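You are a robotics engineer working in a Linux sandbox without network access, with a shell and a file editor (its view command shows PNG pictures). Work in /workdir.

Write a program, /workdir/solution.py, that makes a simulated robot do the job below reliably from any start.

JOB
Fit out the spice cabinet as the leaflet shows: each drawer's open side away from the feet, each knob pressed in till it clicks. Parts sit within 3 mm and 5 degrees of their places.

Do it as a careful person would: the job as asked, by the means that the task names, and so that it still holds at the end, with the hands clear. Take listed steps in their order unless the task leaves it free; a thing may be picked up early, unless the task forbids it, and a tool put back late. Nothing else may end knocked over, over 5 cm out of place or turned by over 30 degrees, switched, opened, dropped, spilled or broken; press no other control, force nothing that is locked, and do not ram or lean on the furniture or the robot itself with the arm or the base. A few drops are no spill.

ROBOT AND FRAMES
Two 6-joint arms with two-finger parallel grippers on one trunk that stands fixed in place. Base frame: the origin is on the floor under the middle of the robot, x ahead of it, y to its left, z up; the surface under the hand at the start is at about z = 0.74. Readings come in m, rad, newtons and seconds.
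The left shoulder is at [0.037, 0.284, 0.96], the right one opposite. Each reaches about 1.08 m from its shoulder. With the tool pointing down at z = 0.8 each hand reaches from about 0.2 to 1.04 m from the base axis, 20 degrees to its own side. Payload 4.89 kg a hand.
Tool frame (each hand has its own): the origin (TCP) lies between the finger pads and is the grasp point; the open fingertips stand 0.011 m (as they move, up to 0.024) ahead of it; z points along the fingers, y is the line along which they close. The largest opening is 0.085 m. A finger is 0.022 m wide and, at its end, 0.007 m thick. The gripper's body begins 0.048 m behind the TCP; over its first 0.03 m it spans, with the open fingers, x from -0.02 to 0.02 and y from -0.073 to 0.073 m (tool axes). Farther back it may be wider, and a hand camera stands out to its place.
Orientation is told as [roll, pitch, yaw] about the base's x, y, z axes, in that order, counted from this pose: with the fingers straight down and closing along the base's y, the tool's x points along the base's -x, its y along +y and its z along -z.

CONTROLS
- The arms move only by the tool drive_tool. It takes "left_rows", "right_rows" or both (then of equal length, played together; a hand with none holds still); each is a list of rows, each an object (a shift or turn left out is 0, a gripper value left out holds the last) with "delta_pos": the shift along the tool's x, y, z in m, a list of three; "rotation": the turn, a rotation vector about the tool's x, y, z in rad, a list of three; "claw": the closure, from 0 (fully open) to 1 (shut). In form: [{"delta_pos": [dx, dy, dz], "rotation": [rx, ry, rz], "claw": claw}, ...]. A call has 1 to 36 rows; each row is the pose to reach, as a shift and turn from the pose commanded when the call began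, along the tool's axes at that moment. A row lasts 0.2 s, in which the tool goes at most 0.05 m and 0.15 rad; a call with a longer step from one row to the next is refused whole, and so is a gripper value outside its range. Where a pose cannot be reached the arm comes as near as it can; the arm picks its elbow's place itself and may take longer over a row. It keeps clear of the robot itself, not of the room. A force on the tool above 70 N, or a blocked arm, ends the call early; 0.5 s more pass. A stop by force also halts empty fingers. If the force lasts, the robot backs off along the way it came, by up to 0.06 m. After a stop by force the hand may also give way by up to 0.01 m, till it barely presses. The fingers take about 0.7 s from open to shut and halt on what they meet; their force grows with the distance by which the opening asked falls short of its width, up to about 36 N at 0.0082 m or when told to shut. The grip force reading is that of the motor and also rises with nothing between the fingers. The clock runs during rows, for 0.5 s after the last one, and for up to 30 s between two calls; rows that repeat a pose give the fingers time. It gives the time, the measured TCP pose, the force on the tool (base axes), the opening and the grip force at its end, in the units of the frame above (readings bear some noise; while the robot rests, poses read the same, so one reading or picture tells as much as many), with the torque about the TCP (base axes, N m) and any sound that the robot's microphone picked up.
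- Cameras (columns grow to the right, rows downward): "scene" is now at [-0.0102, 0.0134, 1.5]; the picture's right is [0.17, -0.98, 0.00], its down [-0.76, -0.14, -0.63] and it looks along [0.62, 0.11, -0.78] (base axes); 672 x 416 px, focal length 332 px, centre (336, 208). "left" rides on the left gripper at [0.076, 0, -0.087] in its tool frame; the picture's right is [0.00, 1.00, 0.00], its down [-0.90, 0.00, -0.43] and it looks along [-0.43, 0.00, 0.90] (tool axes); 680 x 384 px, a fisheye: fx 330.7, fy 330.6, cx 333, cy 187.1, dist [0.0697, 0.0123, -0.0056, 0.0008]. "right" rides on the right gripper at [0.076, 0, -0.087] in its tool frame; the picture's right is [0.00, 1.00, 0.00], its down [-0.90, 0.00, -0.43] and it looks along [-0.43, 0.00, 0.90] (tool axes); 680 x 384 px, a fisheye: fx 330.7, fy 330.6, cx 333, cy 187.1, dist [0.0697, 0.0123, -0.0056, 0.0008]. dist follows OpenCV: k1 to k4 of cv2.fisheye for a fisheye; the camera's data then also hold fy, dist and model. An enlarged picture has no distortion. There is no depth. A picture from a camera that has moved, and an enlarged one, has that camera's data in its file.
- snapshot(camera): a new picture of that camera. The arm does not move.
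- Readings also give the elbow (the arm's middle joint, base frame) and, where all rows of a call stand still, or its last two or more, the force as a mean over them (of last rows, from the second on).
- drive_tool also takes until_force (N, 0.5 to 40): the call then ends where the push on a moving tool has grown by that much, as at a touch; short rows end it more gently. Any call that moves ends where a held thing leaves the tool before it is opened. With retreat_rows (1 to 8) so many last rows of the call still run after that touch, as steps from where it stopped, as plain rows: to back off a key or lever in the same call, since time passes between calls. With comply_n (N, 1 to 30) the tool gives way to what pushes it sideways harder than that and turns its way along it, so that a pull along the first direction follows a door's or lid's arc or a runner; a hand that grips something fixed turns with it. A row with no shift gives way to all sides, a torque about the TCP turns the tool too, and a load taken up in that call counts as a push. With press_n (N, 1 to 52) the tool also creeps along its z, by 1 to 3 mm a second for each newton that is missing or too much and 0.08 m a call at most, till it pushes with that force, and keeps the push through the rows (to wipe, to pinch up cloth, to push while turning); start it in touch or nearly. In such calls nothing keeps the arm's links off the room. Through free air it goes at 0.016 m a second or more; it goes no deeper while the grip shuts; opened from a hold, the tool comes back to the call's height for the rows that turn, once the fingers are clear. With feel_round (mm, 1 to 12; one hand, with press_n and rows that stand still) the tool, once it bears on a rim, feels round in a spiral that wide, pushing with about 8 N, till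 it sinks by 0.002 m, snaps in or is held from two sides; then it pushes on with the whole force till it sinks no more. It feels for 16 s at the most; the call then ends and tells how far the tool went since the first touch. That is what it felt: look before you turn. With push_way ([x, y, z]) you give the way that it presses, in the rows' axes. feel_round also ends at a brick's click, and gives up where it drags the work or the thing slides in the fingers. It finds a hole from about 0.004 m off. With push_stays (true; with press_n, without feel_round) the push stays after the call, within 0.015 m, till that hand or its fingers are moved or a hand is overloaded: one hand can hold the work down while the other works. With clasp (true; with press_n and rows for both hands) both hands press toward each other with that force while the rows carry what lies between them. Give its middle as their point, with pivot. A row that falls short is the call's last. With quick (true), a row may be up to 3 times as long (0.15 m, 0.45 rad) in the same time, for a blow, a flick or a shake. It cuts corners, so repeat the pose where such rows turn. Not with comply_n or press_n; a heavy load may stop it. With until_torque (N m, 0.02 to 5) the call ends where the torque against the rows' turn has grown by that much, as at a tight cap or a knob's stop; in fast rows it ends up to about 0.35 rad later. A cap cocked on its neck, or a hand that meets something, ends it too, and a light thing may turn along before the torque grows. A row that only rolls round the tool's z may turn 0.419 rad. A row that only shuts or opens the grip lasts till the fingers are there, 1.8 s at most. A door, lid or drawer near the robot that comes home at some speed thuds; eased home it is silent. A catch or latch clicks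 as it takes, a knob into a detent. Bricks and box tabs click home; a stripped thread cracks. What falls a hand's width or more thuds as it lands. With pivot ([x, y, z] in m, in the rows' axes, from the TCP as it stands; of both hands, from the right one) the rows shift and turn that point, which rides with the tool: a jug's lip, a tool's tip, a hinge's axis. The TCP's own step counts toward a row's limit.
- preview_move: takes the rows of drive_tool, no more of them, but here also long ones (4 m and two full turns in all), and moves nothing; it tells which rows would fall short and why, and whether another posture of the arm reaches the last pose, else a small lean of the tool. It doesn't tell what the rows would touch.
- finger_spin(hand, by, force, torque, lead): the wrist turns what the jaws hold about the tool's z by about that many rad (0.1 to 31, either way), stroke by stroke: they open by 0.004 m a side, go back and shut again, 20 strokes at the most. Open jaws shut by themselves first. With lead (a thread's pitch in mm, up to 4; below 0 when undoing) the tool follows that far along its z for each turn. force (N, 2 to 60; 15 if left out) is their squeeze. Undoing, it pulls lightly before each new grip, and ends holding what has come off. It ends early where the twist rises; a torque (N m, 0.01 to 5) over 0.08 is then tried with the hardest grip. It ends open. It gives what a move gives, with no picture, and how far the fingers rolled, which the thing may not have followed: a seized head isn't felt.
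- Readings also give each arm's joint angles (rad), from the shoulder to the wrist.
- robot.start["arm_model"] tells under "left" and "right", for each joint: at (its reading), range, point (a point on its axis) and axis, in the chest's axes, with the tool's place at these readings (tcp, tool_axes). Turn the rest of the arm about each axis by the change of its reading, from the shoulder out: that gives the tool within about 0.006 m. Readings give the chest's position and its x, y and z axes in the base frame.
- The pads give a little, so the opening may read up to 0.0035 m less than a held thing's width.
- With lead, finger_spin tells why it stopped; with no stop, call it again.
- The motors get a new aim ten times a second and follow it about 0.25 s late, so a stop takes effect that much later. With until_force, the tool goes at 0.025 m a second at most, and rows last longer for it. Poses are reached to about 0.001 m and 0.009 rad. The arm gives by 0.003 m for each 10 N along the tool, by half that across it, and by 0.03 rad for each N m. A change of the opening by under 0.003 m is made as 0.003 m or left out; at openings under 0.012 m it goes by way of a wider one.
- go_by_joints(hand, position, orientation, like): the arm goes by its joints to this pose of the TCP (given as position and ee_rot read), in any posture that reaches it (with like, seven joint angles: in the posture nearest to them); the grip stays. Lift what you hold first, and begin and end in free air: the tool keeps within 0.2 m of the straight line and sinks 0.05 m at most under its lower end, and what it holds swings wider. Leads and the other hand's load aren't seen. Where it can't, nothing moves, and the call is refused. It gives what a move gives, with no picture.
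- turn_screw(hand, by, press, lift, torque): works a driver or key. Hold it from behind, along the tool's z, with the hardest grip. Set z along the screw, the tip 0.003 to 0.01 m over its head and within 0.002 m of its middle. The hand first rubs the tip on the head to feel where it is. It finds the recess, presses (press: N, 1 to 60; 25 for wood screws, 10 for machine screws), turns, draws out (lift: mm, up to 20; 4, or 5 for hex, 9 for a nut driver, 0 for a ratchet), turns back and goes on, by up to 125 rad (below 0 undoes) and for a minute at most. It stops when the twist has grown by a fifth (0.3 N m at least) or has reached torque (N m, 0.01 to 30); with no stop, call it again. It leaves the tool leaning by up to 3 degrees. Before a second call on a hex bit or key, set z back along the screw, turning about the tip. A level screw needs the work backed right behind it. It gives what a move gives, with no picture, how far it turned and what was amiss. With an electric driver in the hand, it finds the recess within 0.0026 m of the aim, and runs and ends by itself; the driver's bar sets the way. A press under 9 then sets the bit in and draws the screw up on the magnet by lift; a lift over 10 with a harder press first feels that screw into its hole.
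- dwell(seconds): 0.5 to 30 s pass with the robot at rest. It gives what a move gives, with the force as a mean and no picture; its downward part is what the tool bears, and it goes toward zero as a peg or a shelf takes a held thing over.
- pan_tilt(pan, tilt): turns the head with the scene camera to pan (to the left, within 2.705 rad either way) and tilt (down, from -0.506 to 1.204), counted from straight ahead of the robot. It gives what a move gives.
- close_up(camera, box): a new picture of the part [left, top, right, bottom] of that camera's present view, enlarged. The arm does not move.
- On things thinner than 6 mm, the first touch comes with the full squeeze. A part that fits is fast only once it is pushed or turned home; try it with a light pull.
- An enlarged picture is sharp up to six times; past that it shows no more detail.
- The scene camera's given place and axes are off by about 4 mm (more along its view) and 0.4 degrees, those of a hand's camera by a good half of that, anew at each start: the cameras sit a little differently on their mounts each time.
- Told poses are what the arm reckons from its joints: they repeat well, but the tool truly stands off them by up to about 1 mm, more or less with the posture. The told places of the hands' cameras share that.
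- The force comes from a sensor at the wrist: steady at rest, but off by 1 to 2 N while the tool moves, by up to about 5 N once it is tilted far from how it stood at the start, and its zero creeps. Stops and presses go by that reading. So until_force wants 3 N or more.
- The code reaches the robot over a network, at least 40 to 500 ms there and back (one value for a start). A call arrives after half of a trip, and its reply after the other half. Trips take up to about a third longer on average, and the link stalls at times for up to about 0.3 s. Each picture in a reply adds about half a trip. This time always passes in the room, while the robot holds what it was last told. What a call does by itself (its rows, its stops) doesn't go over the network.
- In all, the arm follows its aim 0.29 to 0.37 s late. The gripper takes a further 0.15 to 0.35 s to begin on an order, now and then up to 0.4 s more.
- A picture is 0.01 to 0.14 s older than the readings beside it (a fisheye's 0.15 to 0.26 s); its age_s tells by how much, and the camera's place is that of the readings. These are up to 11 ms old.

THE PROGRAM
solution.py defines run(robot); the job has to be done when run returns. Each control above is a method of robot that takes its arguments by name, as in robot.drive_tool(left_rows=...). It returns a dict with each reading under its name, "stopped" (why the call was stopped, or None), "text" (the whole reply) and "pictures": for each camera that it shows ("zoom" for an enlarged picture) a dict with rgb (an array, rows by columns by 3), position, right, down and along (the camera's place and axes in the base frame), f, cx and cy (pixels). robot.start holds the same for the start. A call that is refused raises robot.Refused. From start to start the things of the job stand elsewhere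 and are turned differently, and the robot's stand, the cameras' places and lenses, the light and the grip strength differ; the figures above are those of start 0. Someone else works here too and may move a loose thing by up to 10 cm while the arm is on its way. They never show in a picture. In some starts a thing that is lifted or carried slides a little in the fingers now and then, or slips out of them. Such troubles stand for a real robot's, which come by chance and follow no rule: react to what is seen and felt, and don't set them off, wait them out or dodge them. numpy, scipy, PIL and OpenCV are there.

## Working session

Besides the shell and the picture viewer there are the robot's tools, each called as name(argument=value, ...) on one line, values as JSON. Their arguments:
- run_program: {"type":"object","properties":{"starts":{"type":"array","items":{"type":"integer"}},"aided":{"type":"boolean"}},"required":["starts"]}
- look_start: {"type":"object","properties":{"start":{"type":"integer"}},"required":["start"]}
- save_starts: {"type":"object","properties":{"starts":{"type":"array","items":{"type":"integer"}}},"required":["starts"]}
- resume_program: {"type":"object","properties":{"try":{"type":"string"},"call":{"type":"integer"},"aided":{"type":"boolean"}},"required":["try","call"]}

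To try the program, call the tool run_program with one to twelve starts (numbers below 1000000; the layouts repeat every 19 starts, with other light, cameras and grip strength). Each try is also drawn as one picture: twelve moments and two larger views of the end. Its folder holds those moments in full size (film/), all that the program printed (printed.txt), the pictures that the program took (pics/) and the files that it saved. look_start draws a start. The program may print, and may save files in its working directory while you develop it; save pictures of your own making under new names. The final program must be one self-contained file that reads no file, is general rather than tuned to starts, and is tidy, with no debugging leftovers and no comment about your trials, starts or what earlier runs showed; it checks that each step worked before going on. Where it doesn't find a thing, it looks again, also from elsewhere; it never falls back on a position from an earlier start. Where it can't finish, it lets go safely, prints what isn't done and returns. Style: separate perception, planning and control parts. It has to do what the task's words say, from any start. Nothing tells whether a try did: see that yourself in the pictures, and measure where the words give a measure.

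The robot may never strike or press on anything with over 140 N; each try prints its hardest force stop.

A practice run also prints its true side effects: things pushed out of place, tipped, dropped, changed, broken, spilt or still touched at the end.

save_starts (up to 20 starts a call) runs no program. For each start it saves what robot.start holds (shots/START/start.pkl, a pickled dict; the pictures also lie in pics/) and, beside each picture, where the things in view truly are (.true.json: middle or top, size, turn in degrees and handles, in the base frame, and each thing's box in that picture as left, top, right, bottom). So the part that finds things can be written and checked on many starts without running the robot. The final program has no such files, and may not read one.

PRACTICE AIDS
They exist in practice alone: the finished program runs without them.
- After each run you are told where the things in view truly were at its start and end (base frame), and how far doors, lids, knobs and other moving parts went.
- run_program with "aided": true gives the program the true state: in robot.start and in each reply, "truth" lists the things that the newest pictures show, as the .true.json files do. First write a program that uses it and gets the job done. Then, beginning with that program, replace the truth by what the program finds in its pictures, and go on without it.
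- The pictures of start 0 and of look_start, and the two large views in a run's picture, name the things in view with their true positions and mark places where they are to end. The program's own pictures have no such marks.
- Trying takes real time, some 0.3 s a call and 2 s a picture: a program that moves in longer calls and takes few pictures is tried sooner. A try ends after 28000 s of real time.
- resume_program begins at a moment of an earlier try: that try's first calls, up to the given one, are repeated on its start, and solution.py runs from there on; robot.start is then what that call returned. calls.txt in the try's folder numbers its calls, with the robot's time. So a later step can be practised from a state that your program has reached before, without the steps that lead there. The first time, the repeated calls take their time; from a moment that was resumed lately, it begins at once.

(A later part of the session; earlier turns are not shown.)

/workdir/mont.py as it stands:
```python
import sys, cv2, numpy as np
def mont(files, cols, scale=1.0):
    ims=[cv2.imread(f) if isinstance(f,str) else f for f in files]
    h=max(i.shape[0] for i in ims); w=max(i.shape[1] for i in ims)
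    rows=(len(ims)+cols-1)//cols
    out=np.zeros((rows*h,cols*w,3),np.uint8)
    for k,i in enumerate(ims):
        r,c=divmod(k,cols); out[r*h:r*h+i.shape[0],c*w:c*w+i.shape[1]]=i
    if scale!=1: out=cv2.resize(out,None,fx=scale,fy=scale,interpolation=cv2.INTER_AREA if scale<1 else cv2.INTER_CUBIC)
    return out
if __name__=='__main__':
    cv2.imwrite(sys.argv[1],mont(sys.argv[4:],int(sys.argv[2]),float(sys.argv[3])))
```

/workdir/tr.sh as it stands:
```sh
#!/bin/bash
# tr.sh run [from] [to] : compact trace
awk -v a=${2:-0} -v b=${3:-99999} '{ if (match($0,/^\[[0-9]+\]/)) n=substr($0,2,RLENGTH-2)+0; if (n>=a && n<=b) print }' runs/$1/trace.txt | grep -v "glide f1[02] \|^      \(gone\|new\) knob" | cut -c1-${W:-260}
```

```bash
cd /workdir && W=200 ./tr.sh 018_start4 196 420 | head -90; sed -n 100,175p runs/018_start4/calls.txt | cut -c1-200; ls runs/018_start4
```

```text
[211]    feel True 15 ..-1>0.3,-0.0,-0.4 ..-1>0.5,-0.2,-0.4 ..-1>0.5,-0.1,-0.7 ..-1>0.3,0.0,-0.7 ..-1>-0.0,-0.3,-0.5 ..-1>0.2,-0.2,-0.4 ..-1>-0.1,0.2,-0.1 ..-1>-0.0,0.0,-0.0 ..-1>-0.1,0.0,-0.0 ..-1>0.
[218]    pressed 0.3
[221]    inspect three-groove shelf [681.0,4.0,790.0] tilt0.1 b1.00 ~three-groove e[1.0,1.1,0.1] tilt0 dyaw-0.0 [0.0,0.4,0.0][0.0,-0.0,-0.0]
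[221] ATTEMPT partition [653.0,5.1,825.1] cpu104
[225]  update 9s 
      gone partition [593.0,-348.0,786.0] tilt0.6 b0.48 ~partition e[-1.6,-3.3,2.2] tilt0 dyaw-179.8
[230]    traced 1s None
[230]  update 21s 
      new partition [595.0,-346.0,785.0] tilt1.6 b0.63 ~partition e[-0.3,-0.9,1.3] tilt0 dyaw-177.7 
      new one-groove shelf [260.0,-401.0,775.0] tilt5.2 b0.74
[230]  refine True partition [595.0,-346.0,785.0] tilt1.2 b0.64 ~partition e[-0.1,-0.9,1.4] tilt0 dyaw-177.6
[230]  take right c0.0 w6 pick1(cam-0.0) place0 rel0.0
[237]    taken gap6.1 refit [-1.1,-1.0,-0.1][0.4,0.2,-1.9] off [-0.2,0.0,-0.2][-0.0,-0.2,-0.0]
[241]    align right [0.5,1.7,-0.1][-0.0,-0.0,-0.3] sup0.99 n 167
[241]    align scene [0.0,-0.0,0.1][0.0,0.0,0.0] sup0.97 n 253
[241]    in_hand [0.1,-2.5,-1.2][0.0,-0.0,-0.2] partition [653.0,4.0,877.0] tilt0.4 b0.89 ~partition e[-0.6,0.4,1.7] tilt1 dyaw179.6 ['0.89', '0.80']
[259]    feel True 17 ..-1>-0.1,-0.1,0.2 ..-1>-0.5,-0.2,0.3 ..-1>-0.6,-0.2,0.4 ..-1>-0.5,-0.2,1.3 ..-1>-0.8,-0.3,2.7 ..-1>-1.5,-0.5,4.9 -1..>-1.4,-0.6,5.0 +1..>-2.1,0.0,1.0 ..-1>-1.4,0.1,0.7 -1.-1>-0.
[266]    pressed -0.0
[268]    inspect partition [653.0,4.0,790.0] tilt0.2 b0.99 ~partition e[1.0,-1.3,0.1] tilt0 dyaw0.2 [-0.1,-1.5,0.0][-0.2,0.0,0.2]
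[268] ATTEMPT partition [707.4,-29.6,825.0] cpu136
[272]  update 4s 
[272]  refine True partition [588.0,-277.0,775.0] tilt6.7 b0.83 ~partition e[-6.9,-2.2,-9.2] tilt0 dyaw1.0
[272]  take right c0.0 w6 pick7(cam-0.1) place0 rel0.0
[277]    taken gap6.1 refit [0.1,0.3,0.1][0.2,0.1,0.2] off [-0.6,0.0,0.1][0.0,-0.0,0.0]
[281]    align right [0.3,1.5,-0.1][-0.0,-0.0,-0.2] sup1.00 n 87
[281]    align scene [0.3,-0.1,-0.1][-0.0,-0.0,0.0] sup0.95 n 175
[281]    in_hand [-3.6,-1.6,-1.9][-0.4,2.3,-1.6] partition [712.0,-30.0,878.0] tilt2.5 b0.80 ~partition e[-3.9,-0.1,-6.3] tilt7 dyaw1.3 ['0.80', '0.89']
[285]    align right [0.0,1.6,-0.4][0.0,-0.0,-0.2] sup0.98 n 86
[285]    align scene [0.1,-0.1,0.0][-0.0,0.0,0.1] sup0.95 n 176
[285]    in_hand [-0.9,-0.3,-11.1][0.4,-3.3,0.5] partition [707.0,-29.0,886.0] tilt3.0 b0.93 ~partition e[-3.3,0.7,4.3] tilt5 dyaw0.7 ['0.93', '0.92']
[289]    align right [0.2,1.5,-0.3][-0.0,-0.0,-0.2] sup0.99 n 87
[289]    align scene [0.1,-0.0,-0.2][0.0,-0.0,0.0] sup0.95 n 175
[289]    in_hand [0.4,-0.3,0.0][0.0,0.2,0.0] partition [707.0,-30.0,875.0] tilt0.2 b0.92 ~partition e[-3.7,0.0,4.3] tilt7 dyaw1.2 ['0.92', '0.93']
[309]    feel True 19 ..-1>0.0,0.2,0.3 ..-1>-0.1,0.1,0.3 ..-1>0.2,0.1,0.3 ..-1>0.2,0.2,1.0 ..-1>0.2,0.1,1.3 ..-1>0.2,0.3,1.1 ..-1>-0.2,0.4,1.1 ..-1>-0.8,0.5,1.3 ..-1>-1.1,0.6,1.2 ..-1>-3.0,0.3,2.2 -1.
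[313]    carcass False [0.0,0.0,0.0][-0.0,0.0,0.0] sup0.20
[316]    align right [0.1,-0.1,0.1][0.0,0.0,0.0] sup0.27 n 85
[316]    align scene [-0.4,-1.5,-0.4][0.0,0.0,-0.3] sup0.37 n 175
[316]    in_hand [-0.1,0.1,-4.7][0.2,-0.4,0.1] partition [708.0,-31.0,880.0] tilt0.4 b0.91 ~partition e[-2.8,-1.3,9.4] tilt8 dyaw0.9 ['0.91', '1.00']
[318]    carcass False [0.0,0.0,0.0][-0.0,0.0,0.0] sup0.15
[321]    align right [-0.4,-1.7,0.2][-0.0,0.0,0.3] sup0.36 n 84
[321]    align scene [-0.9,0.4,-1.0][-0.0,-0.0,0.3] sup0.58 n 179
[321]    in_hand [0.7,-0.0,-0.9][-0.1,0.4,-0.0] partition [706.0,-31.0,877.0] tilt0.7 b0.89 ~partition e[-3.6,-2.2,10.4] tilt8 dyaw1.4 ['0.89', '0.04']
[323]    carcass True [1.8,1.7,-0.0][-0.0,0.0,0.6] sup0.94
[325]    align right [0.4,1.0,0.2][-0.0,-0.0,-0.3] sup0.94 n 86
[325]    align scene [0.3,-0.1,0.8][0.0,-0.0,0.0] sup0.96 n 174
[325]    in_hand [0.1,-0.4,3.5][-0.0,0.3,-0.1] partition [713.0,-23.0,877.0] tilt0.5 b0.95 ~partition e[-4.2,-1.1,7.6] tilt7 dyaw0.8 ['0.95', '0.40']
[342]    feel True 15 ..-1>0.2,-0.6,2.0 ..-1>0.4,-0.9,0.3 ..-1>-0.2,-2.9,1.7 .-1-1>-0.4,-0.2,0.2 ..-1>-1.0,-0.1,0.5 ..-1>-0.7,-0.2,0.5 ..-1>-2.4,-0.1,1.4 -1.-1>-1.0,-0.3,1.2 ..-1>-0.6,-0.5,1.1 ..-1>-0
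[346]    carcass False [0.0,0.0,0.0][0.0,-0.0,-0.0] sup0.25
[349]    align right [-0.5,0.1,-0.1][-0.0,0.0,0.2] sup0.40 n 85
[349]    align scene [0.5,1.4,0.1][-0.0,0.0,0.1] sup0.33 n 174
[349]    in_hand [-0.7,0.5,-8.7][0.1,-0.5,0.1] partition [715.0,-23.0,886.0] tilt0.6 b0.95 ~partition e[-3.6,-1.5,15.4] tilt6 dyaw1.2 ['0.95', '0.02']
[351]    carcass False [0.0,0.0,0.0][0.0,-0.0,-0.0] sup0.33
[352]    carcass False [0.0,0.0,0.0][-0.0,0.0,0.0] sup0.53
[354]    align right [0.0,-0.3,0.0][0.0,0.0,0.0] sup0.17 n 35
[354]    align scene [1.3,0.0,0.9][0.0,-0.0,0.3] sup0.45 n 152
[354]    in_hand [0.8,-0.1,1.3][-0.0,0.5,-0.0] partition [715.0,-24.0,876.0] tilt0.5 b0.94 ~partition e[-3.7,-1.2,14.9] tilt7 dyaw0.6 ['0.94', '0.11']
[356]    carcass True [0.3,-0.4,0.0][-0.0,-0.0,0.3] sup0.64
[358]    align right [-2.8,1.1,0.5][-0.0,0.0,-0.3] sup0.55 n 82
[358]    align scene [0.2,0.1,-0.1][0.0,0.0,-0.0] sup0.66 n 184
[358]    in_hand [-6.9,1.0,9.2][0.2,5.9,0.5] partition [648.0,-34.0,867.0] tilt5.7 b0.91 ~partition e[-3.9,-0.3,5.9] tilt6 dyaw-0.2 ['0.91', '0.66']
[411]    feel False 50 ..-1>-0.2,0.3,0.1 ..-1>-0.3,0.2,2.4 ..-1>-0.6,-0.1,4.9 +1..>-2.0,-0.3,5.3 .+1.>-1.0,-1.5,5.4 -1..>0.8,-0.6,4.5 -1..>1.3,-0.2,4.3 .-1.>1.8,0.4,4.3 .-1.>2.2,1.9,4.4 +1..>0.6,2.5,4
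[414]    carcass True [-3.1,-1.9,-0.0][0.0,-0.0,0.3] sup0.91
[416]    align right [0.6,0.3,-0.0][-0.0,0.0,-0.4] sup0.99 n 88
[416]    align scene [0.2,0.0,-0.1][-0.0,0.0,-0.0] sup0.89 n 198
[416]    in_hand [0.9,0.0,2.8][-0.2,0.4,0.0] partition [656.0,-30.0,873.0] tilt0.7 b0.92 ~partition e[-0.5,0.7,1.9] tilt1 dyaw0.4 ['0.92', '0.81']
[420]    align right [1.0,0.5,-0.1][-0.0,0.0,-0.4] sup0.94 n 85
[420]    align scene [0.1,0.0,-0.1][-0.0,0.0,-0.0] sup0.88 n 192
[420]    in_hand [-0.0,-0.5,0.6][-0.2,0.3,-0.0] partition [650.0,-33.0,876.0] tilt0.4 b0.94 ~partition e[-0.5,0.5,1.6] tilt1 dyaw0.4 ['0.94', '0.89']
100 205.1 s drive_tool
101 206.2 s drive_tool
102 206.3 s close_up
103 209.7 s drive_tool
104 209.8 s close_up
105 216.9 s drive_tool
106 217.0 s close_up
107 219.6 s drive_tool
108 220.9 s drive_tool
109 222.5 s drive_tool
110 223.9 s drive_tool
111 227.8 s drive_tool
112 227.8 s close_up
113 228.1 s close_up
114 228.7 s close_up
115 228.9 s close_up
116 233.8 s drive_tool
117 233.8 s close_up
118 234.0 s close_up
119 234.1 s close_up
120 235.4 s drive_tool
121 236.7 s drive_tool
122 238.1 s drive_tool
123 239.4 s drive_tool
124 240.8 s drive_tool
125 242.1 s drive_tool
126 243.4 s drive_tool
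127 244.8 s drive_tool
128 246.1 s drive_tool
129 247.5 s drive_tool
130 248.8 s drive_tool
131 250.1 s drive_tool
132 251.6 s drive_tool
133 252.9 s drive_tool
134 254.2 s drive_tool
135 255.6 s drive_tool
136 256.9 s drive_tool
137 258.2 s drive_tool
138 259.6 s drive_tool
139 260.9 s drive_tool
140 262.3 s drive_tool
141 263.6 s drive_tool
142 265.0 s drive_tool
143 266.3 s drive_tool
144 267.6 s drive_tool
145 269.0 s drive_tool
146 270.3 s drive_tool
147 271.7 s drive_tool
148 273.0 s drive_tool
149 274.4 s drive_tool
150 275.7 s drive_tool
151 277.1 s drive_tool
152 278.4 s drive_tool
153 279.8 s drive_tool
154 281.1 s drive_tool
155 283.9 s drive_tool
156 285.6 s drive_tool
157 286.6 s drive_tool
158 286.6 s close_up
159 286.8 s close_up
160 286.9 s close_up
161 288.2 s drive_tool
162 291.2 s drive_tool
163 291.3 s close_up
164 292.7 s drive_tool
165 293.8 s drive_tool
166 295.1 s drive_tool
167 296.5 s drive_tool
168 298.2 s drive_tool
169 298.3 s close_up
170 298.5 s close_up
171 302.5 s drive_tool
172 302.6 s close_up
173 304.3 s drive_tool
174 304.3 s close_up
175 306.3 s drive_tool
calls.txt
film
film.png
log.pkl
pics
printed.txt
solution.py
state1003.pkl
state1172.pkl
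state1189.pkl
state1207.pkl
state1227.pkl
state1243.pkl
state1262.pkl
state1279.pkl
state1398.pkl
state1419.pkl
state1440.pkl
state1455.pkl
state1476.pkl
state178.pkl
state221.pkl
state268.pkl
state446.pkl
state490.pkl
state537.pkl
state558.pkl
state57.pkl
state603.pkl
state648.pkl
state692.pkl
state744.pkl
state767.pkl
state812.pkl
state857.pkl
state904.pkl
state925.pkl
state967.pkl
state98.pkl
trace.txt
```

```bash
cd /workdir && cat pic.py; ls runs/018_start4/pics | sed -n 30,75p | tr '\n' ' '; cat lg.py | head -60; cat dbg.py | head -120
```

```text
import sys,glob,cv2,json,numpy as np
from mont import mont
def path(run,n):
    calls=[l.split() for l in open(f'runs/{run}/calls.txt') if l[0].isdigit()]
    return calls,sorted(glob.glob(f'runs/{run}/pics/*_zoom.png'))
def pic(run,n):
    calls,files=path(run,n)
    k=[int(c[0]) for c in calls if c[3]=='close_up']
    return files[len(files)-len(k)+k.index(n)]
if __name__=='__main__':
    tiles=[]
    for s in sys.argv[1:]:
        run,n=s.split(':'); f=pic(run,int(n)); print(f); im=cv2.imread(f); h,w=im.shape[:2]
        tiles.append(cv2.copyMakeBorder(im,0,max(0,680-h),0,max(0,680-w),0)[:680,:680])
    k=min(len(tiles),2 if len(tiles)<=4 else 3 if len(tiles)<=6 else 4)
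    cv2.imwrite('tmp/v.png',mont(tiles,k,min(1,1200/680/k)))
038_zoom.png 041_zoom.json 041_zoom.png 043_zoom.json 043_zoom.png 051_zoom.json 051_zoom.png 052_zoom.json 052_zoom.png 055_zoom.json 055_zoom.png 057_zoom.json 057_zoom.png 060_zoom.json 060_zoom.png 062_zoom.json 062_zoom.png 066_zoom.json 066_zoom.png 069_zoom.json 069_zoom.png 071_zoom.json 071_zoom.png 074_zoom.json 074_zoom.png 076_zoom.json 076_zoom.png 079_zoom.json 079_zoom.png 086_zoom.json 086_zoom.png 087_zoom.json 087_zoom.png 088_zoom.json 088_zoom.png 1000_zoom.json 1000_zoom.png 1001_zoom.json 1001_zoom.png 1003_zoom.json 1003_zoom.png 1004_zoom.json 1004_zoom.png 1005_zoom.json 1005_zoom.png 1025_zoom.json from core import *
import pickle,time,sys
from mont import mont
NAMES={s.name:s for s in list(KIT)+[CARCASS,MAT,RACK,LEAFLET]}; NAMES['holder']=HOLDERS[PARTITION]; NAMES[None]=None
PAL=np.array([(0,0,0),(0,0,200),(0,160,220),(255,80,0),(255,255,255),(120,120,120),(60,0,60)],np.uint8)
def things_of(l): return [Thing(NAMES[n],f,b) for n,f,b in l]
def view_of(d):
    m=Mount(); vars(m).update(d['mount'])
    v=View(dict(d['pic'],rgb=cv2.imdecode(d['pic']['rgb'],1)),m,d['tool'],d['gap']); v.correction=d['correction']; v.screens=things_of(d['screens']); v.hand=d['hand']; v.n=d['n']
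    return v
def scene_of(d):
    S=Scene(d['carcass']); S.fixtures=things_of(d['fixtures']); S.loose=things_of(d['loose']); S.fitted=things_of(d['fitted']); return S
def log(run): return pickle.load(open(f'runs/{run}/log.pkl','rb'))
def entry(run,tag,n):
    e=[e for e in log(run) if e['tag']==tag and e['n']==n][0]
    return [view_of(v) for v in e['views']],things_of(e['things']),scene_of(e['scene']),e
def draw(v,things,img=None,col=(0,255,0)):
    img=v.rgb[:,:,::-1].copy() if img is None else img
    for t in things:
        if not len(t.shape.edges) and t.shape is not KNOB: continue
        p=apply(t.frame,t.shape.outline(apply(inverse(t.frame),v.eye))[0])
        px,d=v.project(p)
        for x,y in px[v.inside(px)&~v.hidden(p)]: img[int(y+.5),int(x+.5)]=col; img[min(int(y+1.5),len(img)-1),int(x+.5)]=col
    return img
def mm(v,n=1): return str(np.round(np.asarray(v)*1000,n).tolist()).replace(' ','')
if __name__=='__main__':
    tiles=[]
    for spec in sys.argv[2:]:
        tag,n=spec.split(':'); V,T,S,e=entry(sys.argv[1],tag,int(n))
        for v in V:
            im=draw(v,T if T else S.loose+S.fitted); h,w=im.shape[:2]
            tiles.append(cv2.copyMakeBorder(im,0,max(0,680-h),0,max(0,680-w),0)[:680,:680])
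    k=min(len(tiles),2 if len(tiles)<=4 else 3 if len(tiles)<=6 else 4)
    cv2.imwrite('tmp/v.png',mont(tiles,k,min(1,1360/680/k)))


# ---------------- development tracing ----------------
import pickle, time, traceback, os
LOG=[]; OUT=open('trace.txt','w'); TRUTH={}; T0=time.process_time(); NCALL=[0]; VERBOSE=True
def say(*a):
    print('[%d]'%NCALL[0],*a,file=OUT,flush=True)
def mm(v,n=1): return str(np.round(np.asarray(v)*1000,n).tolist()).replace(' ','')
def dpose(a,b,shape=None):
    p=(a[:3,3]-b[:3,3]) if shape is None else apply(a,shape.middle)-apply(b,shape.middle)
    return mm(p)+str(np.round(rotation_vector(a@inverse(b))/DEG,1).tolist()).replace(' ','')
GRIPT=[0]
class Spy:
    def __init__(s,robot): s.robot=robot; s.start=robot.start; s.Refused=robot.Refused; s.truth=robot.start.get('truth',[]); s.last=None
    def __getattr__(s,n):
        f=getattr(s.robot,n)
        def call(**k):
            if n=='drive_tool' and DROP.get('row') is not None: r=dropping(f,k)
            else: r=f(**k); NCALL[0]+=1
            if n=='close_up': s.last=r['pictures']['zoom']; s.truth=r.get('truth',[])
            extra=[l for l in r['text'].split('\n') if any(w in l.lower() for w in ('click','thud','sound','heard','slid','left the'))]
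            if (r.get('stopped') and 'as much as was asked' not in r['stopped']) or extra: say('   !',n,(r.get('stopped') or '')[:400].split('the force on the tool changed')[0],[x for x in extra if not x.startswith('stopped')],'t%.1f after lift-off'%(r['time_s']-GRIPT[0]),[mm(r[h+'_position'],0) for h in HANDS if h+'_rows' in k])
            return r
        return call
def wrap(cls,name,before=None,after=None):
    f=getattr(cls,name) if not isinstance(cls,dict) else cls[name]
    def g(*a,**k):
        c=before(*a,**k) if before else None
        try: r=f(*a,**k)
        except Mishap as e:
            if not getattr(e,'said',0): say('MISHAP in',name,e); e.said=1
            raise
        if after: after(r,c,*a,**k)
        return r
    if isinstance(cls,dict): cls[name]=g
    else: setattr(cls,name,g)
JOB=[None]; SPY=[None]
def near_truth(t):
    c=[x for x in SPY[0].truth if np.linalg.norm(np.array(x['centre'])-t.middle)<0.02]
    if not c: return ''
    x=min(c,key=lambda x:np.linalg.norm(np.array(x['centre'])-t.middle))
    return ' ~%s e%s tilt%s dyaw%.1f'%(x['name'][:12],mm(t.middle-x['centre']),x['tilt'],(heading(t.frame)/DEG-x['yaw']-90+180)%360-180)
def tdesc(t): return 'None' if t is None else '%s %s tilt%.1f b%.2f'%(t.shape.name,mm(t.middle,0),tilt(t.frame)/DEG,t.belief)+near_truth(t)
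def keep(v,c,owner,*a,**k):
    v.pic=SPY[0].last; v.n=NCALL[0]; v.hand=getattr(owner,'hand','scene')
def snapshot_things(things): return [(t.shape.name if t.shape else None,t.frame.copy(),t.boxes) for t in things]
def vdump(v): return dict(pic=dict(v.pic,rgb=cv2.imencode('.jpg',v.rgb,[1,96])[1]),tool=v.tool,gap=v.gap,correction=v.correction,mount=vars(v.mount).copy(),hand=v.hand,n=v.n,screens=snapshot_things(v.screens))
def record(tag,views,things,**k):
    LOG.append(dict(tag=tag,n=NCALL[0],views=[vdump(v) for v in views],things=snapshot_things(things),scene=scene_dump(),**k))
def scene_dump():
    S=JOB[0].scene
    return dict(carcass=S.carcass.frame.copy(),fixtures=snapshot_things(S.fixtures),loose=snapshot_things(S.loose),fitted=snapshot_things(S.fitted))
G=globals()
wrap(Arm,'picture',after=keep); wrap(Head,'picture',after=keep)
wrap(Scene,'update',before=lambda s,v,near=None:(list(s.loose),time.process_time(),record('update',v,[],near=near)),after=lambda r,c,s,v,near=None:(say(' update %.0fs'%(time.process_time()-c[1]),*['\n      gone '+tdesc(t) for t in c[0] if t not in s.loose],*['\n      new '+tdesc(t) for t in s.loose if t not in c[0]]),record('updated',v,s.loose) if len(v)>4 else 0))
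wrap(Scene,'refine',after=lambda r,c,s,t,v:(say(' refine',r,tdesc(t),*([[None if h is None else round(float(h),2) for h in hollowness(t,v,s.screens(t))]] if t.shape in DRAWERS else [])),record('refine',v,[t])))
wrap(G,'align',after=lambda r,c,v,a,th:say('   align',v.hand,dpose(r@a.frame,a.frame),'sup%.2f'%support(a.shape,a.frame,[v],th),'n',len(EdgeProbe(v,a.shape,a.frame,MM,th).points)))
wrap(G,'in_hand',after=lambda r,c,p,v,tool,th:(say('   in_hand',dpose(inverse(tool)@r.frame,inverse(tool)@p.frame,p.shape),tdesc(r),['%.2f'%support(r.shape,r.frame,[x],th) for x in v]),record('in_hand',v,[r],prior=p.frame,tool=tool)))
wrap(Job,'take',before=lambda s,a,p,t:(say(' take',a.hand,'c%.1f w%.0f pick%.0f(cam%+.1f) place%.0f rel%.1f'%(t.cost,t.width*1000,180-tilt(p.frame@t.grip)/DEG,(p.frame@t.grip)[2,0],180-tilt(t.goal@t.grip)/DEG,t.release*1000)),p.frame.copy())[1],
     after=lambda r,c,s,a,p,t:say('   taken gap%.1f'%(a.gap*1000),'refit',dpose(p.frame,c,p.shape),'off',dpose(a.load.frame,inverse(t.grip),p.shape)))
wrap(Job,'attempt',before=lambda s,seat:(save_state(),say('ATTEMPT',seat.shape.name,mm(seat.top),'cpu%.0f'%(time.process_time()-T0))))
wrap(Job,'press',after=lambda r,c,*a:say('   pressed',mm(r)))
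wrap(Job,'inspect',after=lambda r,c,s,seat:say('   inspect',tdesc(r),dpose(r.frame,seat.frame) if r else ''))
wrap(Job,'put_down',after=lambda r,c,s,*a:say('   put down',tdesc(s.scene.loose[-1])))
for n in ('examine','insert','finish','stage'): wrap(Job,n)
for n in ('search','look_round','unload'): wrap(Job,n,before=lambda s,*a,n=n:say(' '+n.upper(),*[mm(x,0) for x in a if isinstance(x,np.ndarray)]))
wrap(Arm,'set_gap',after=lambda r,c,a,g:GRIPT.__setitem__(0,a.reply['time_s']))
wrap(Job,'calibrate',after=lambda r,c,s,a,rough:say('calibrated',a.hand,mm(r[:3,3]),mm(a.mount.error[:3]),np.round(a.mount.error[3:]/DEG,2)))
wrap(Arm,'look'); wrap(Job,'drag',before=lambda s,p,seat:say(' DRAG',tdesc(p)))
wrap(Job,'get_bearings',after=lambda r,c,s:say('bearings',mm(s.scene.carcass.frame[:3,3]),[mm(a.offset[:3,3]) for a in s.arms.values()],[t.shape.name for t in s.scene.fixtures]))
STEPS=[None]
def nudged_(r,c,a,offset=(0,0,0),twist=(0,0,0)):
    if STEPS[0] is not None:
        if not STEPS[0]: STEPS.append(a.force); STEPS[0].append('')
        else: STEPS[0].append('%s>%s'%(''.join('%+d'%round(x/a.STEP) for x in offset).replace('+0','.'),','.join('%.1f'%x for x in a.force-STEPS[-1])))
wrap(Arm,'nudge',after=nudged_)
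wrap(Arm,'feel_in',before=lambda *a:STEPS.__setitem__(0,[]),after=lambda r,c,a,*k:(say('   feel',r,len(STEPS[0]),' '.join(STEPS[0][2:])),STEPS.__setitem__(0,None)))
wrap(Arm,'glide',after=lambda r,c,a,goal,force=None:say('   glide f%s left'%force,mm(a.tool[:3,3]-goal[:3,3]),'F',np.round(a.force,1)) if force and (not r or force>8) else 0)
def save_state():
    J=JOB[0]
    pickle.dump(dict(scene=scene_dump(),arms={h:(a.offset,vars(a.mount)) for h,a in J.arms.items()},head=(vars(J.head.mount),J.head.view.told),start=dict({k:v for k,v in SPY[0].start.items() if k!='truth'},pictures={c:dict(p,rgb=p['rgb'].shape) for c,p in SPY[0].start['pictures'].items()})),open('state%d.pkl'%NCALL[0],'wb'))
def run(robot):
    SPY[0]=Spy(robot)
    try:
        if 'STATE' in G: return resume(robot)
        JOB[0]=Job(SPY[0]); main(JOB[0])
    except Exception:
        say(traceback.format_exc()); print(traceback.format_exc()[-600:])
    finally:
        say('END cpu%.0f'%(time.process_time()-T0)); pickle.dump(LOG,open('log.pkl','wb'))
def main(job): job.run()
def resume(robot):
    import base64
    d=pickle.loads(base64.b64decode(STATE)); NCALL[0]=d['n']
    st=dict(d['start']); st.update({k:v for k,v in robot.start.items() if k!='pictures'})
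    st['pictures']={c:dict(p,rgb=np.zeros(getattr(p['rgb'],'shape',p['rgb']),np.uint8)) for c,p in d['start']['pictures'].items()}
    SPY[0].start=st; J=JOB[0]=Job(SPY[0]); J.unseen=[]
    names={s.name:s for s in list(KIT)+[CARCASS,MAT,RACK,LEAFLET]}; names['holder']=HOLDERS[PARTITION]
    S=J.scene=Scene(d['scene']['carcass'])
    for k in ('fixtures','loose','fitted'): setattr(S,k,[Thing(names[n],f,b) for n,f,b in d['scene'][k]])
    for h,a in J.arms.items(): a.offset=d['arms'][h][0]; vars(a.mount).update(d['arms'][h][1])
    vars(J.head.mount).update(d['head'][0]); J.head.view.told=d['head'][1]
    J.get_bearings=lambda:0
    resumed(J)
def resumed(job): job.run()
Seat_init=Seat.__init__
def seat_init(s,*a):
    Seat_init(s,*a); s.part=next((t for t in JOB[0].scene.fitted if t.shape is s.shape and difference(t.frame,s.frame)[0]<0.01),None)
Seat.__init__=seat_init
wrap(Scene,'follow_carcass',before=lambda s,v:s.carcass.frame.copy(),after=lambda r,c,s,v:say('   carcass',r,dpose(s.carcass.frame,c),'sup%.2f'%support(CARCASS,s.carcass.frame,[v],s.screens(s.carcass))) if not r or difference(c,s.carcass.frame)[0]>0.0005 else 0)

DROP={'row':None,'p':0,'done':{},'kinds':None,'rng':np.random.default_rng(1),'most':1}
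def dropping(f,k):
    hand='left' if 'left_rows' in k else 'right'; rows=k[hand+'_rows']; a=JOB[0].arms[hand]
    if DROP['row']>=len(rows):
        DROP['row']-=len(rows); NCALL[0]+=1; return f(**k)
    i=DROP['row']; DROP['row']=None; rows=[dict(r) for r in rows[:i+2]]
    rows[i]['claw']=max(0,1-(a.gap+0.012)/0.085)
    rows+=[{k_:v for k_,v in rows[-1].items() if k_!='claw'}]*2; f(**{hand+'_rows':rows}); r=dict(f(**{hand+'_rows':[{'claw':1.0}]})); NCALL[0]+=2
    r['stopped']='TEST the held thing left the tool'; r['text']+='\n'+r['stopped']
```

```bash
cd /workdir && export OMP_NUM_THREADS=1; python3 pic.py 018_start4:98 018_start4:112 018_start4:113 018_start4:117 018_start4:169 018_start4:170; cat runs/018_start4/printed.txt | head -30
```

```text
runs/018_start4/pics/1000_zoom.png
runs/018_start4/pics/1005_zoom.png
runs/018_start4/pics/1025_zoom.png
runs/018_start4/pics/1032_zoom.png
runs/018_start4/pics/1068_zoom.png
runs/018_start4/pics/1076_zoom.png
the three-groove shelf in the hand does not face as it should
the small drawer is not where it was seen
the knob is not where it was seen
the knob is not where it was seen
the knob is not where it was seen
The cabinet is fitted out.
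```

View /workdir/tmp/v.png

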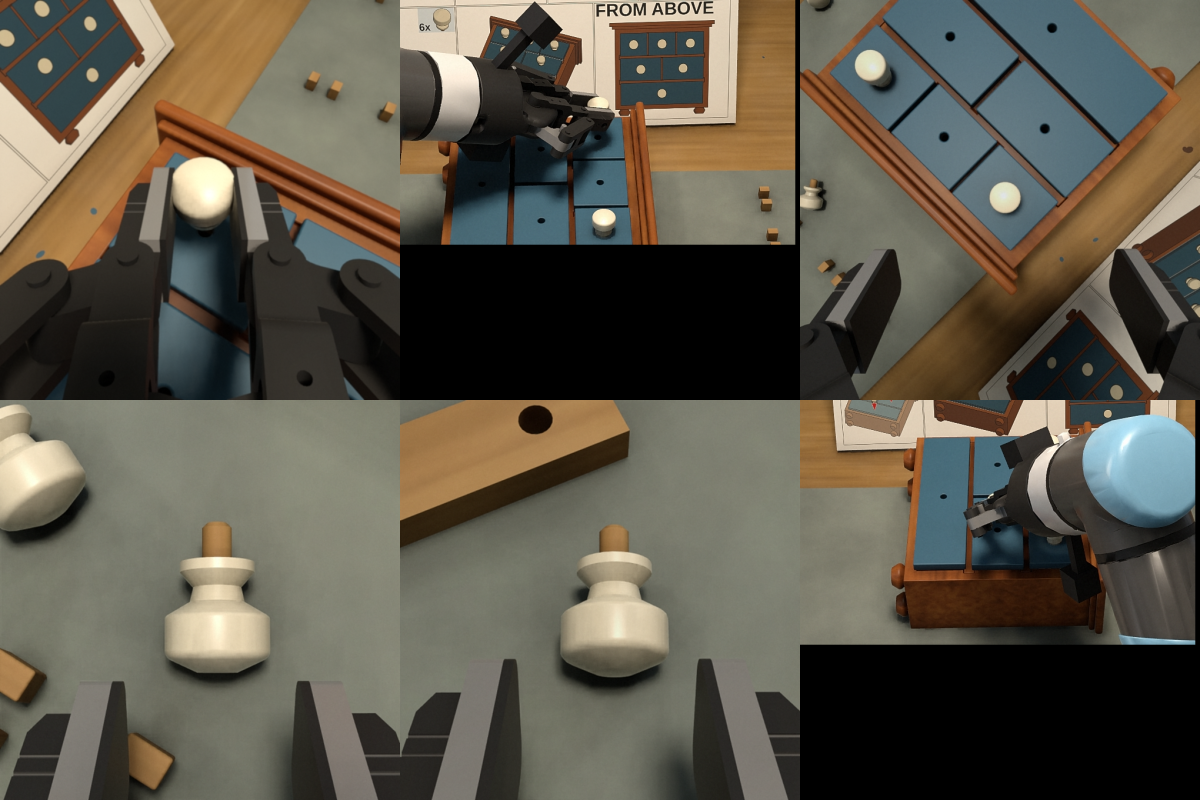

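```bash
cd /workdir && export OMP_NUM_THREADS=1; sed -i "s|sorted(glob.glob(f'runs/{run}/pics/\*_zoom.png'))|sorted(glob.glob(f'runs/{run}/pics/*_zoom.png'),key=lambda f:int(f.split('/')[-1].split('_')[0]))|" pic.py; python3 pic.py 018_start4:98 018_start4:112 018_start4:113 018_start4:117 018_start4:169 018_start4:170; grep -n "carcass\|ATTEMPT" runs/018_start4/trace.txt | cut -c1-120 | sed -n 1,70p
```

```text
runs/018_start4/pics/119_zoom.png
runs/018_start4/pics/135_zoom.png
runs/018_start4/pics/136_zoom.png
runs/018_start4/pics/141_zoom.png
runs/018_start4/pics/197_zoom.png
runs/018_start4/pics/198_zoom.png
26:[57] ATTEMPT one-groove shelf [602.5,-0.1,825.1] cpu62
39:[98] ATTEMPT three-groove shelf [658.7,-0.1,825.1] cpu67
46:[112]    carcass False [0.0,0.0,0.0][-0.0,0.0,-0.0] sup0.06
63:[169]    carcass False [0.0,0.0,0.0][-0.0,-0.0,-0.0] sup0.10
71:[178] ATTEMPT three-groove shelf [681.1,3.9,825.1] cpu101
86:[221] ATTEMPT partition [653.0,5.1,825.1] cpu104
106:[268] ATTEMPT partition [707.4,-29.6,825.0] cpu136
124:[313]    carcass False [0.0,0.0,0.0][-0.0,0.0,0.0] sup0.20
128:[318]    carcass False [0.0,0.0,0.0][-0.0,0.0,0.0] sup0.15
132:[323]    carcass True [1.8,1.7,-0.0][-0.0,0.0,0.6] sup0.94
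138:[346]    carcass False [0.0,0.0,0.0][0.0,-0.0,-0.0] sup0.25
142:[351]    carcass False [0.0,0.0,0.0][0.0,-0.0,-0.0] sup0.33
143:[352]    carcass False [0.0,0.0,0.0][-0.0,0.0,0.0] sup0.53
147:[356]    carcass True [0.3,-0.4,0.0][-0.0,-0.0,0.3] sup0.64
152:[414]    carcass True [-3.1,-1.9,-0.0][0.0,-0.0,0.3] sup0.91
164:[446] ATTEMPT partition [713.8,-31.2,825.2] cpu148
173:[458]    carcass True [-0.1,1.1,0.0][0.0,-0.0,-0.1] sup0.76
185:[490] ATTEMPT small drawer [617.7,-30.9,835.1] cpu154
200:[537] ATTEMPT small drawer [745.5,-29.7,833.9] cpu160
205:[550]    carcass True [1.0,-0.0,0.0][0.0,-0.0,0.0] sup0.82
214:[558] ATTEMPT small drawer [746.6,-29.7,833.9] cpu203
219:[571]    carcass True [-0.7,-0.1,0.0][0.0,-0.0,-0.1] sup0.79
228:[603] ATTEMPT small drawer [681.8,-30.4,834.5] cpu206
233:[618]    carcass True [0.7,0.0,0.0][0.0,-0.0,0.0] sup0.78
242:[648] ATTEMPT medium drawer [634.0,25.1,834.3] cpu208
247:[664]    carcass True [-1.0,-0.0,-0.0][0.0,-0.0,-0.0] sup0.97
256:[692] ATTEMPT medium drawer [729.0,26.0,833.4] cpu211
274:[744] ATTEMPT medium drawer [729.0,26.0,833.4] cpu245
287:[767] ATTEMPT medium drawer [729.0,26.0,833.4] cpu264
302:[812] ATTEMPT long drawer [680.7,81.7,833.2] cpu266
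307:[824]    carcass True [0.0,-0.5,0.0][0.0,-0.0,-0.3] sup0.94
318:[857] ATTEMPT knob [618.2,-33.4,856.6] cpu268
325:[870]    carcass True [0.2,0.5,0.0][0.0,-0.0,0.3] sup0.86
338:[904] ATTEMPT knob [747.1,-29.6,855.5] cpu273
350:[925] ATTEMPT knob [747.1,-29.6,855.5] cpu283
367:[967] ATTEMPT knob [681.8,-32.4,856.1] cpu287
374:[979]    carcass True [0.9,0.4,0.0][0.0,-0.0,0.3] sup0.97
384:[1003] ATTEMPT knob [635.3,23.3,855.9] cpu291
389:[1017]    carcass True [-1.1,0.0,-0.0][0.0,-0.0,-0.0] sup0.89
397:[1081]    carcass True [1.0,0.1,0.0][0.0,-0.0,0.0] sup0.96
414:[1172] ATTEMPT knob [730.4,25.8,855.0] cpu295
423:[1189] ATTEMPT knob [730.4,25.8,855.0] cpu302
434:[1207] ATTEMPT knob [730.2,25.9,855.0] cpu310
442:[1219]    carcass True [-0.5,-0.3,-0.0][0.0,-0.0,-0.1] sup0.93
445:[1227] ATTEMPT knob [729.6,25.5,855.0] cpu319
452:[1243] ATTEMPT knob [729.6,25.5,855.0] cpu322
458:[1254]    carcass True [0.8,0.3,0.0][0.0,-0.0,0.1] sup0.92
462:[1262] ATTEMPT knob [730.4,25.9,855.0] cpu331
471:[1279] ATTEMPT knob [730.4,25.9,855.0] cpu335
478:[1295]    carcass True [-0.6,-0.0,0.0][0.0,-0.0,-0.1] sup0.83
497:[1398] ATTEMPT knob [681.3,83.4,854.8] cpu340
506:[1419] ATTEMPT knob [681.3,83.4,854.8] cpu344
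515:[1440] ATTEMPT knob [681.3,83.4,854.8] cpu347
522:[1455] ATTEMPT knob [681.3,83.4,854.8] cpu349
533:[1476] ATTEMPT knob [681.3,83.4,854.8] cpu357
```

View /workdir/tmp/v.png

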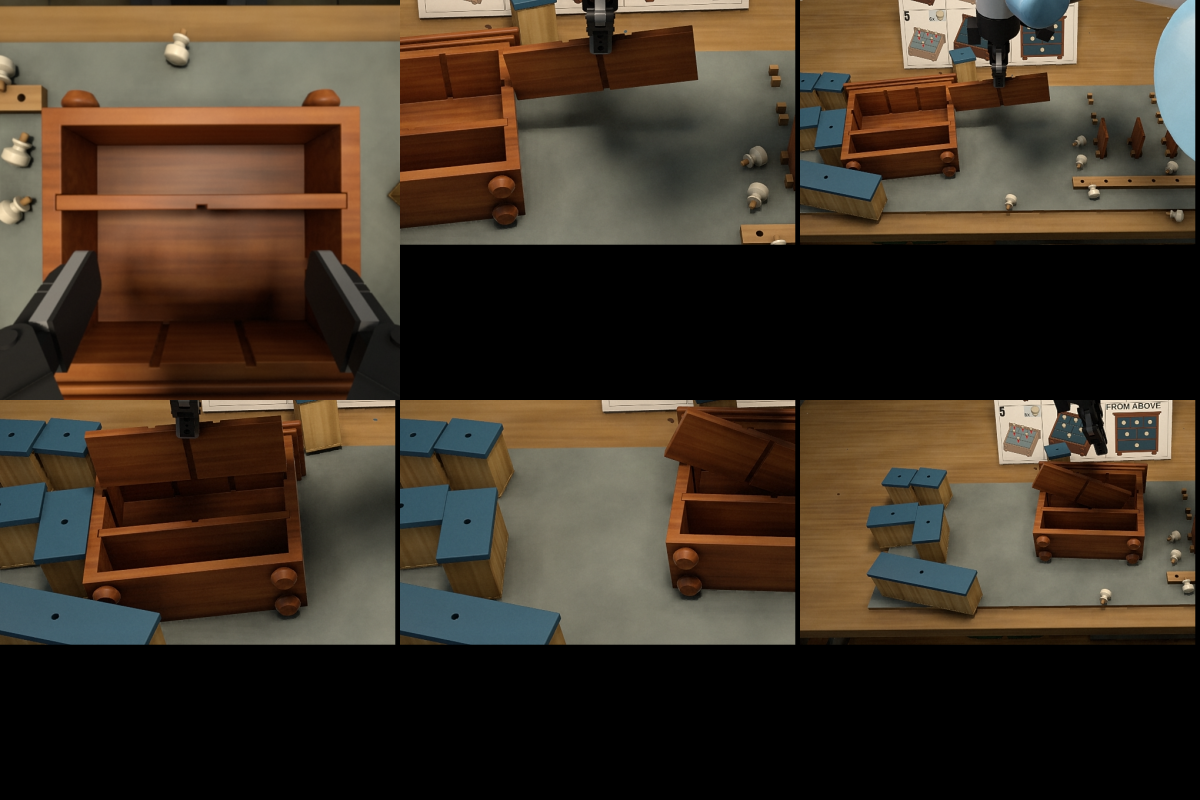

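```bash
cd /workdir && export OMP_NUM_THREADS=1; sed -n 306,360p runs/018_start4/calls.txt | awk '{printf "%s:%s:%s ", $1,$2,substr($4,1,1)}'; echo; python3 pic.py 018_start4:289 018_start4:313 018_start4:318 018_start4:323 018_start4:346 018_start4:351 018_start4:356 018_start4:414; W=700 ./tr.sh 018_start4 309 345 | grep "feel\|glide"; grep -n "glide f10" runs/018_start4/trace.txt | sed -n 1,12p
```

```text
306:564.2:d 307:565.5:d 308:566.9:d 309:568.2:d 310:569.5:d 311:570.7:d 312:571.6:d 313:571.7:c 314:571.9:c 315:572.6:c 316:572.7:c 317:573.9:d 318:574.0:c 319:574.2:c 320:575.0:c 321:575.1:c 322:576.4:d 323:576.6:c 324:576.8:c 325:576.9:c 326:578.1:d 327:579.5:d 328:580.8:d 329:582.2:d 330:583.5:d 331:584.8:d 332:586.2:d 333:587.5:d 334:588.9:d 335:590.2:d 336:591.5:d 337:592.9:d 338:594.2:d 339:595.6:d 340:596.9:d 341:598.3:d 342:599.6:d 343:601.1:d 344:602.4:d 345:603.4:d 346:603.5:c 347:603.7:c 348:604.4:c 349:604.6:c 350:605.8:d 351:605.9:c 352:606.1:c 353:607.0:c 354:607.1:c 355:611.1:d 356:611.2:c 357:611.4:c 358:611.6:c 359:612.9:d 360:614.3:d 
runs/018_start4/pics/326_zoom.png
runs/018_start4/pics/351_zoom.png
runs/018_start4/pics/356_zoom.png
runs/018_start4/pics/361_zoom.png
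runs/018_start4/pics/385_zoom.png
runs/018_start4/pics/390_zoom.png
runs/018_start4/pics/396_zoom.png
runs/018_start4/pics/456_zoom.png
[309]    feel True 19 ..-1>0.0,0.2,0.3 ..-1>-0.1,0.1,0.3 ..-1>0.2,0.1,0.3 ..-1>0.2,0.2,1.0 ..-1>0.2,0.1,1.3 ..-1>0.2,0.3,1.1 ..-1>-0.2,0.4,1.1 ..-1>-0.8,0.5,1.3 ..-1>-1.1,0.6,1.2 ..-1>-3.0,0.3,2.2 -1.-1>0.8,0.0,1.1 ..-1>0.6,0.0,1.9 ..-1>-0.3,-0.1,3.5 +1..>-2.4,-0.3,3.4 .+1.>-3.1,-2.3,3.9 -1..>-0.9,-2.5,3.5 -1..>2.3,-2.3,1.1
[342]    feel True 15 ..-1>0.2,-0.6,2.0 ..-1>0.4,-0.9,0.3 ..-1>-0.2,-2.9,1.7 .-1-1>-0.4,-0.2,0.2 ..-1>-1.0,-0.1,0.5 ..-1>-0.7,-0.2,0.5 ..-1>-2.4,-0.1,1.4 -1.-1>-1.0,-0.3,1.2 ..-1>-0.6,-0.5,1.1 ..-1>-0.5,-0.4,0.9 ..-1>-0.6,-0.2,1.0 ..-1>-0.4,-0.3,1.2 ..-1>-0.5,-0.6,1.2
1:[23]    glide f10 left [-0.2,0.0,12.3] F [0.6 0.6 0.8]
4:[38]    glide f10 left [-0.3,-0.1,10.9] F [-0.9  0.3  2.3]
35:[89]    glide f10 left [0.0,0.3,2.7] F [-2.6  0.   8.4]
54:[155]    glide f10 left [0.8,-1.3,34.3] F [ 0.7 -1.3  1.4]
82:[212]    glide f10 left [0.0,-0.1,2.6] F [-0.1  0.8  4.8]
102:[260]    glide f10 left [-0.7,0.1,5.1] F [0.5 0.3 1.8]
123:[310]    glide f10 left [-0.6,0.0,62.5] F [-0.2 -1.2 -0.4]
137:[343]    glide f10 left [-0.6,0.3,60.3] F [-0.7  0.3 -1.1]
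160:[438]    glide f10 left [0.2,-1.0,3.9] F [-0.2 -1.2  1.4]
181:[482]    glide f10 left [-0.1,-0.1,2.8] F [-1.3 -3.9  7.1]
196:[527]    glide f10 left [0.4,-0.1,0.0] F [0.3 1.4 0.3]
224:[594]    glide f10 left [0.1,-0.2,0.2] F [ 0.  -0.3  1. ]
```

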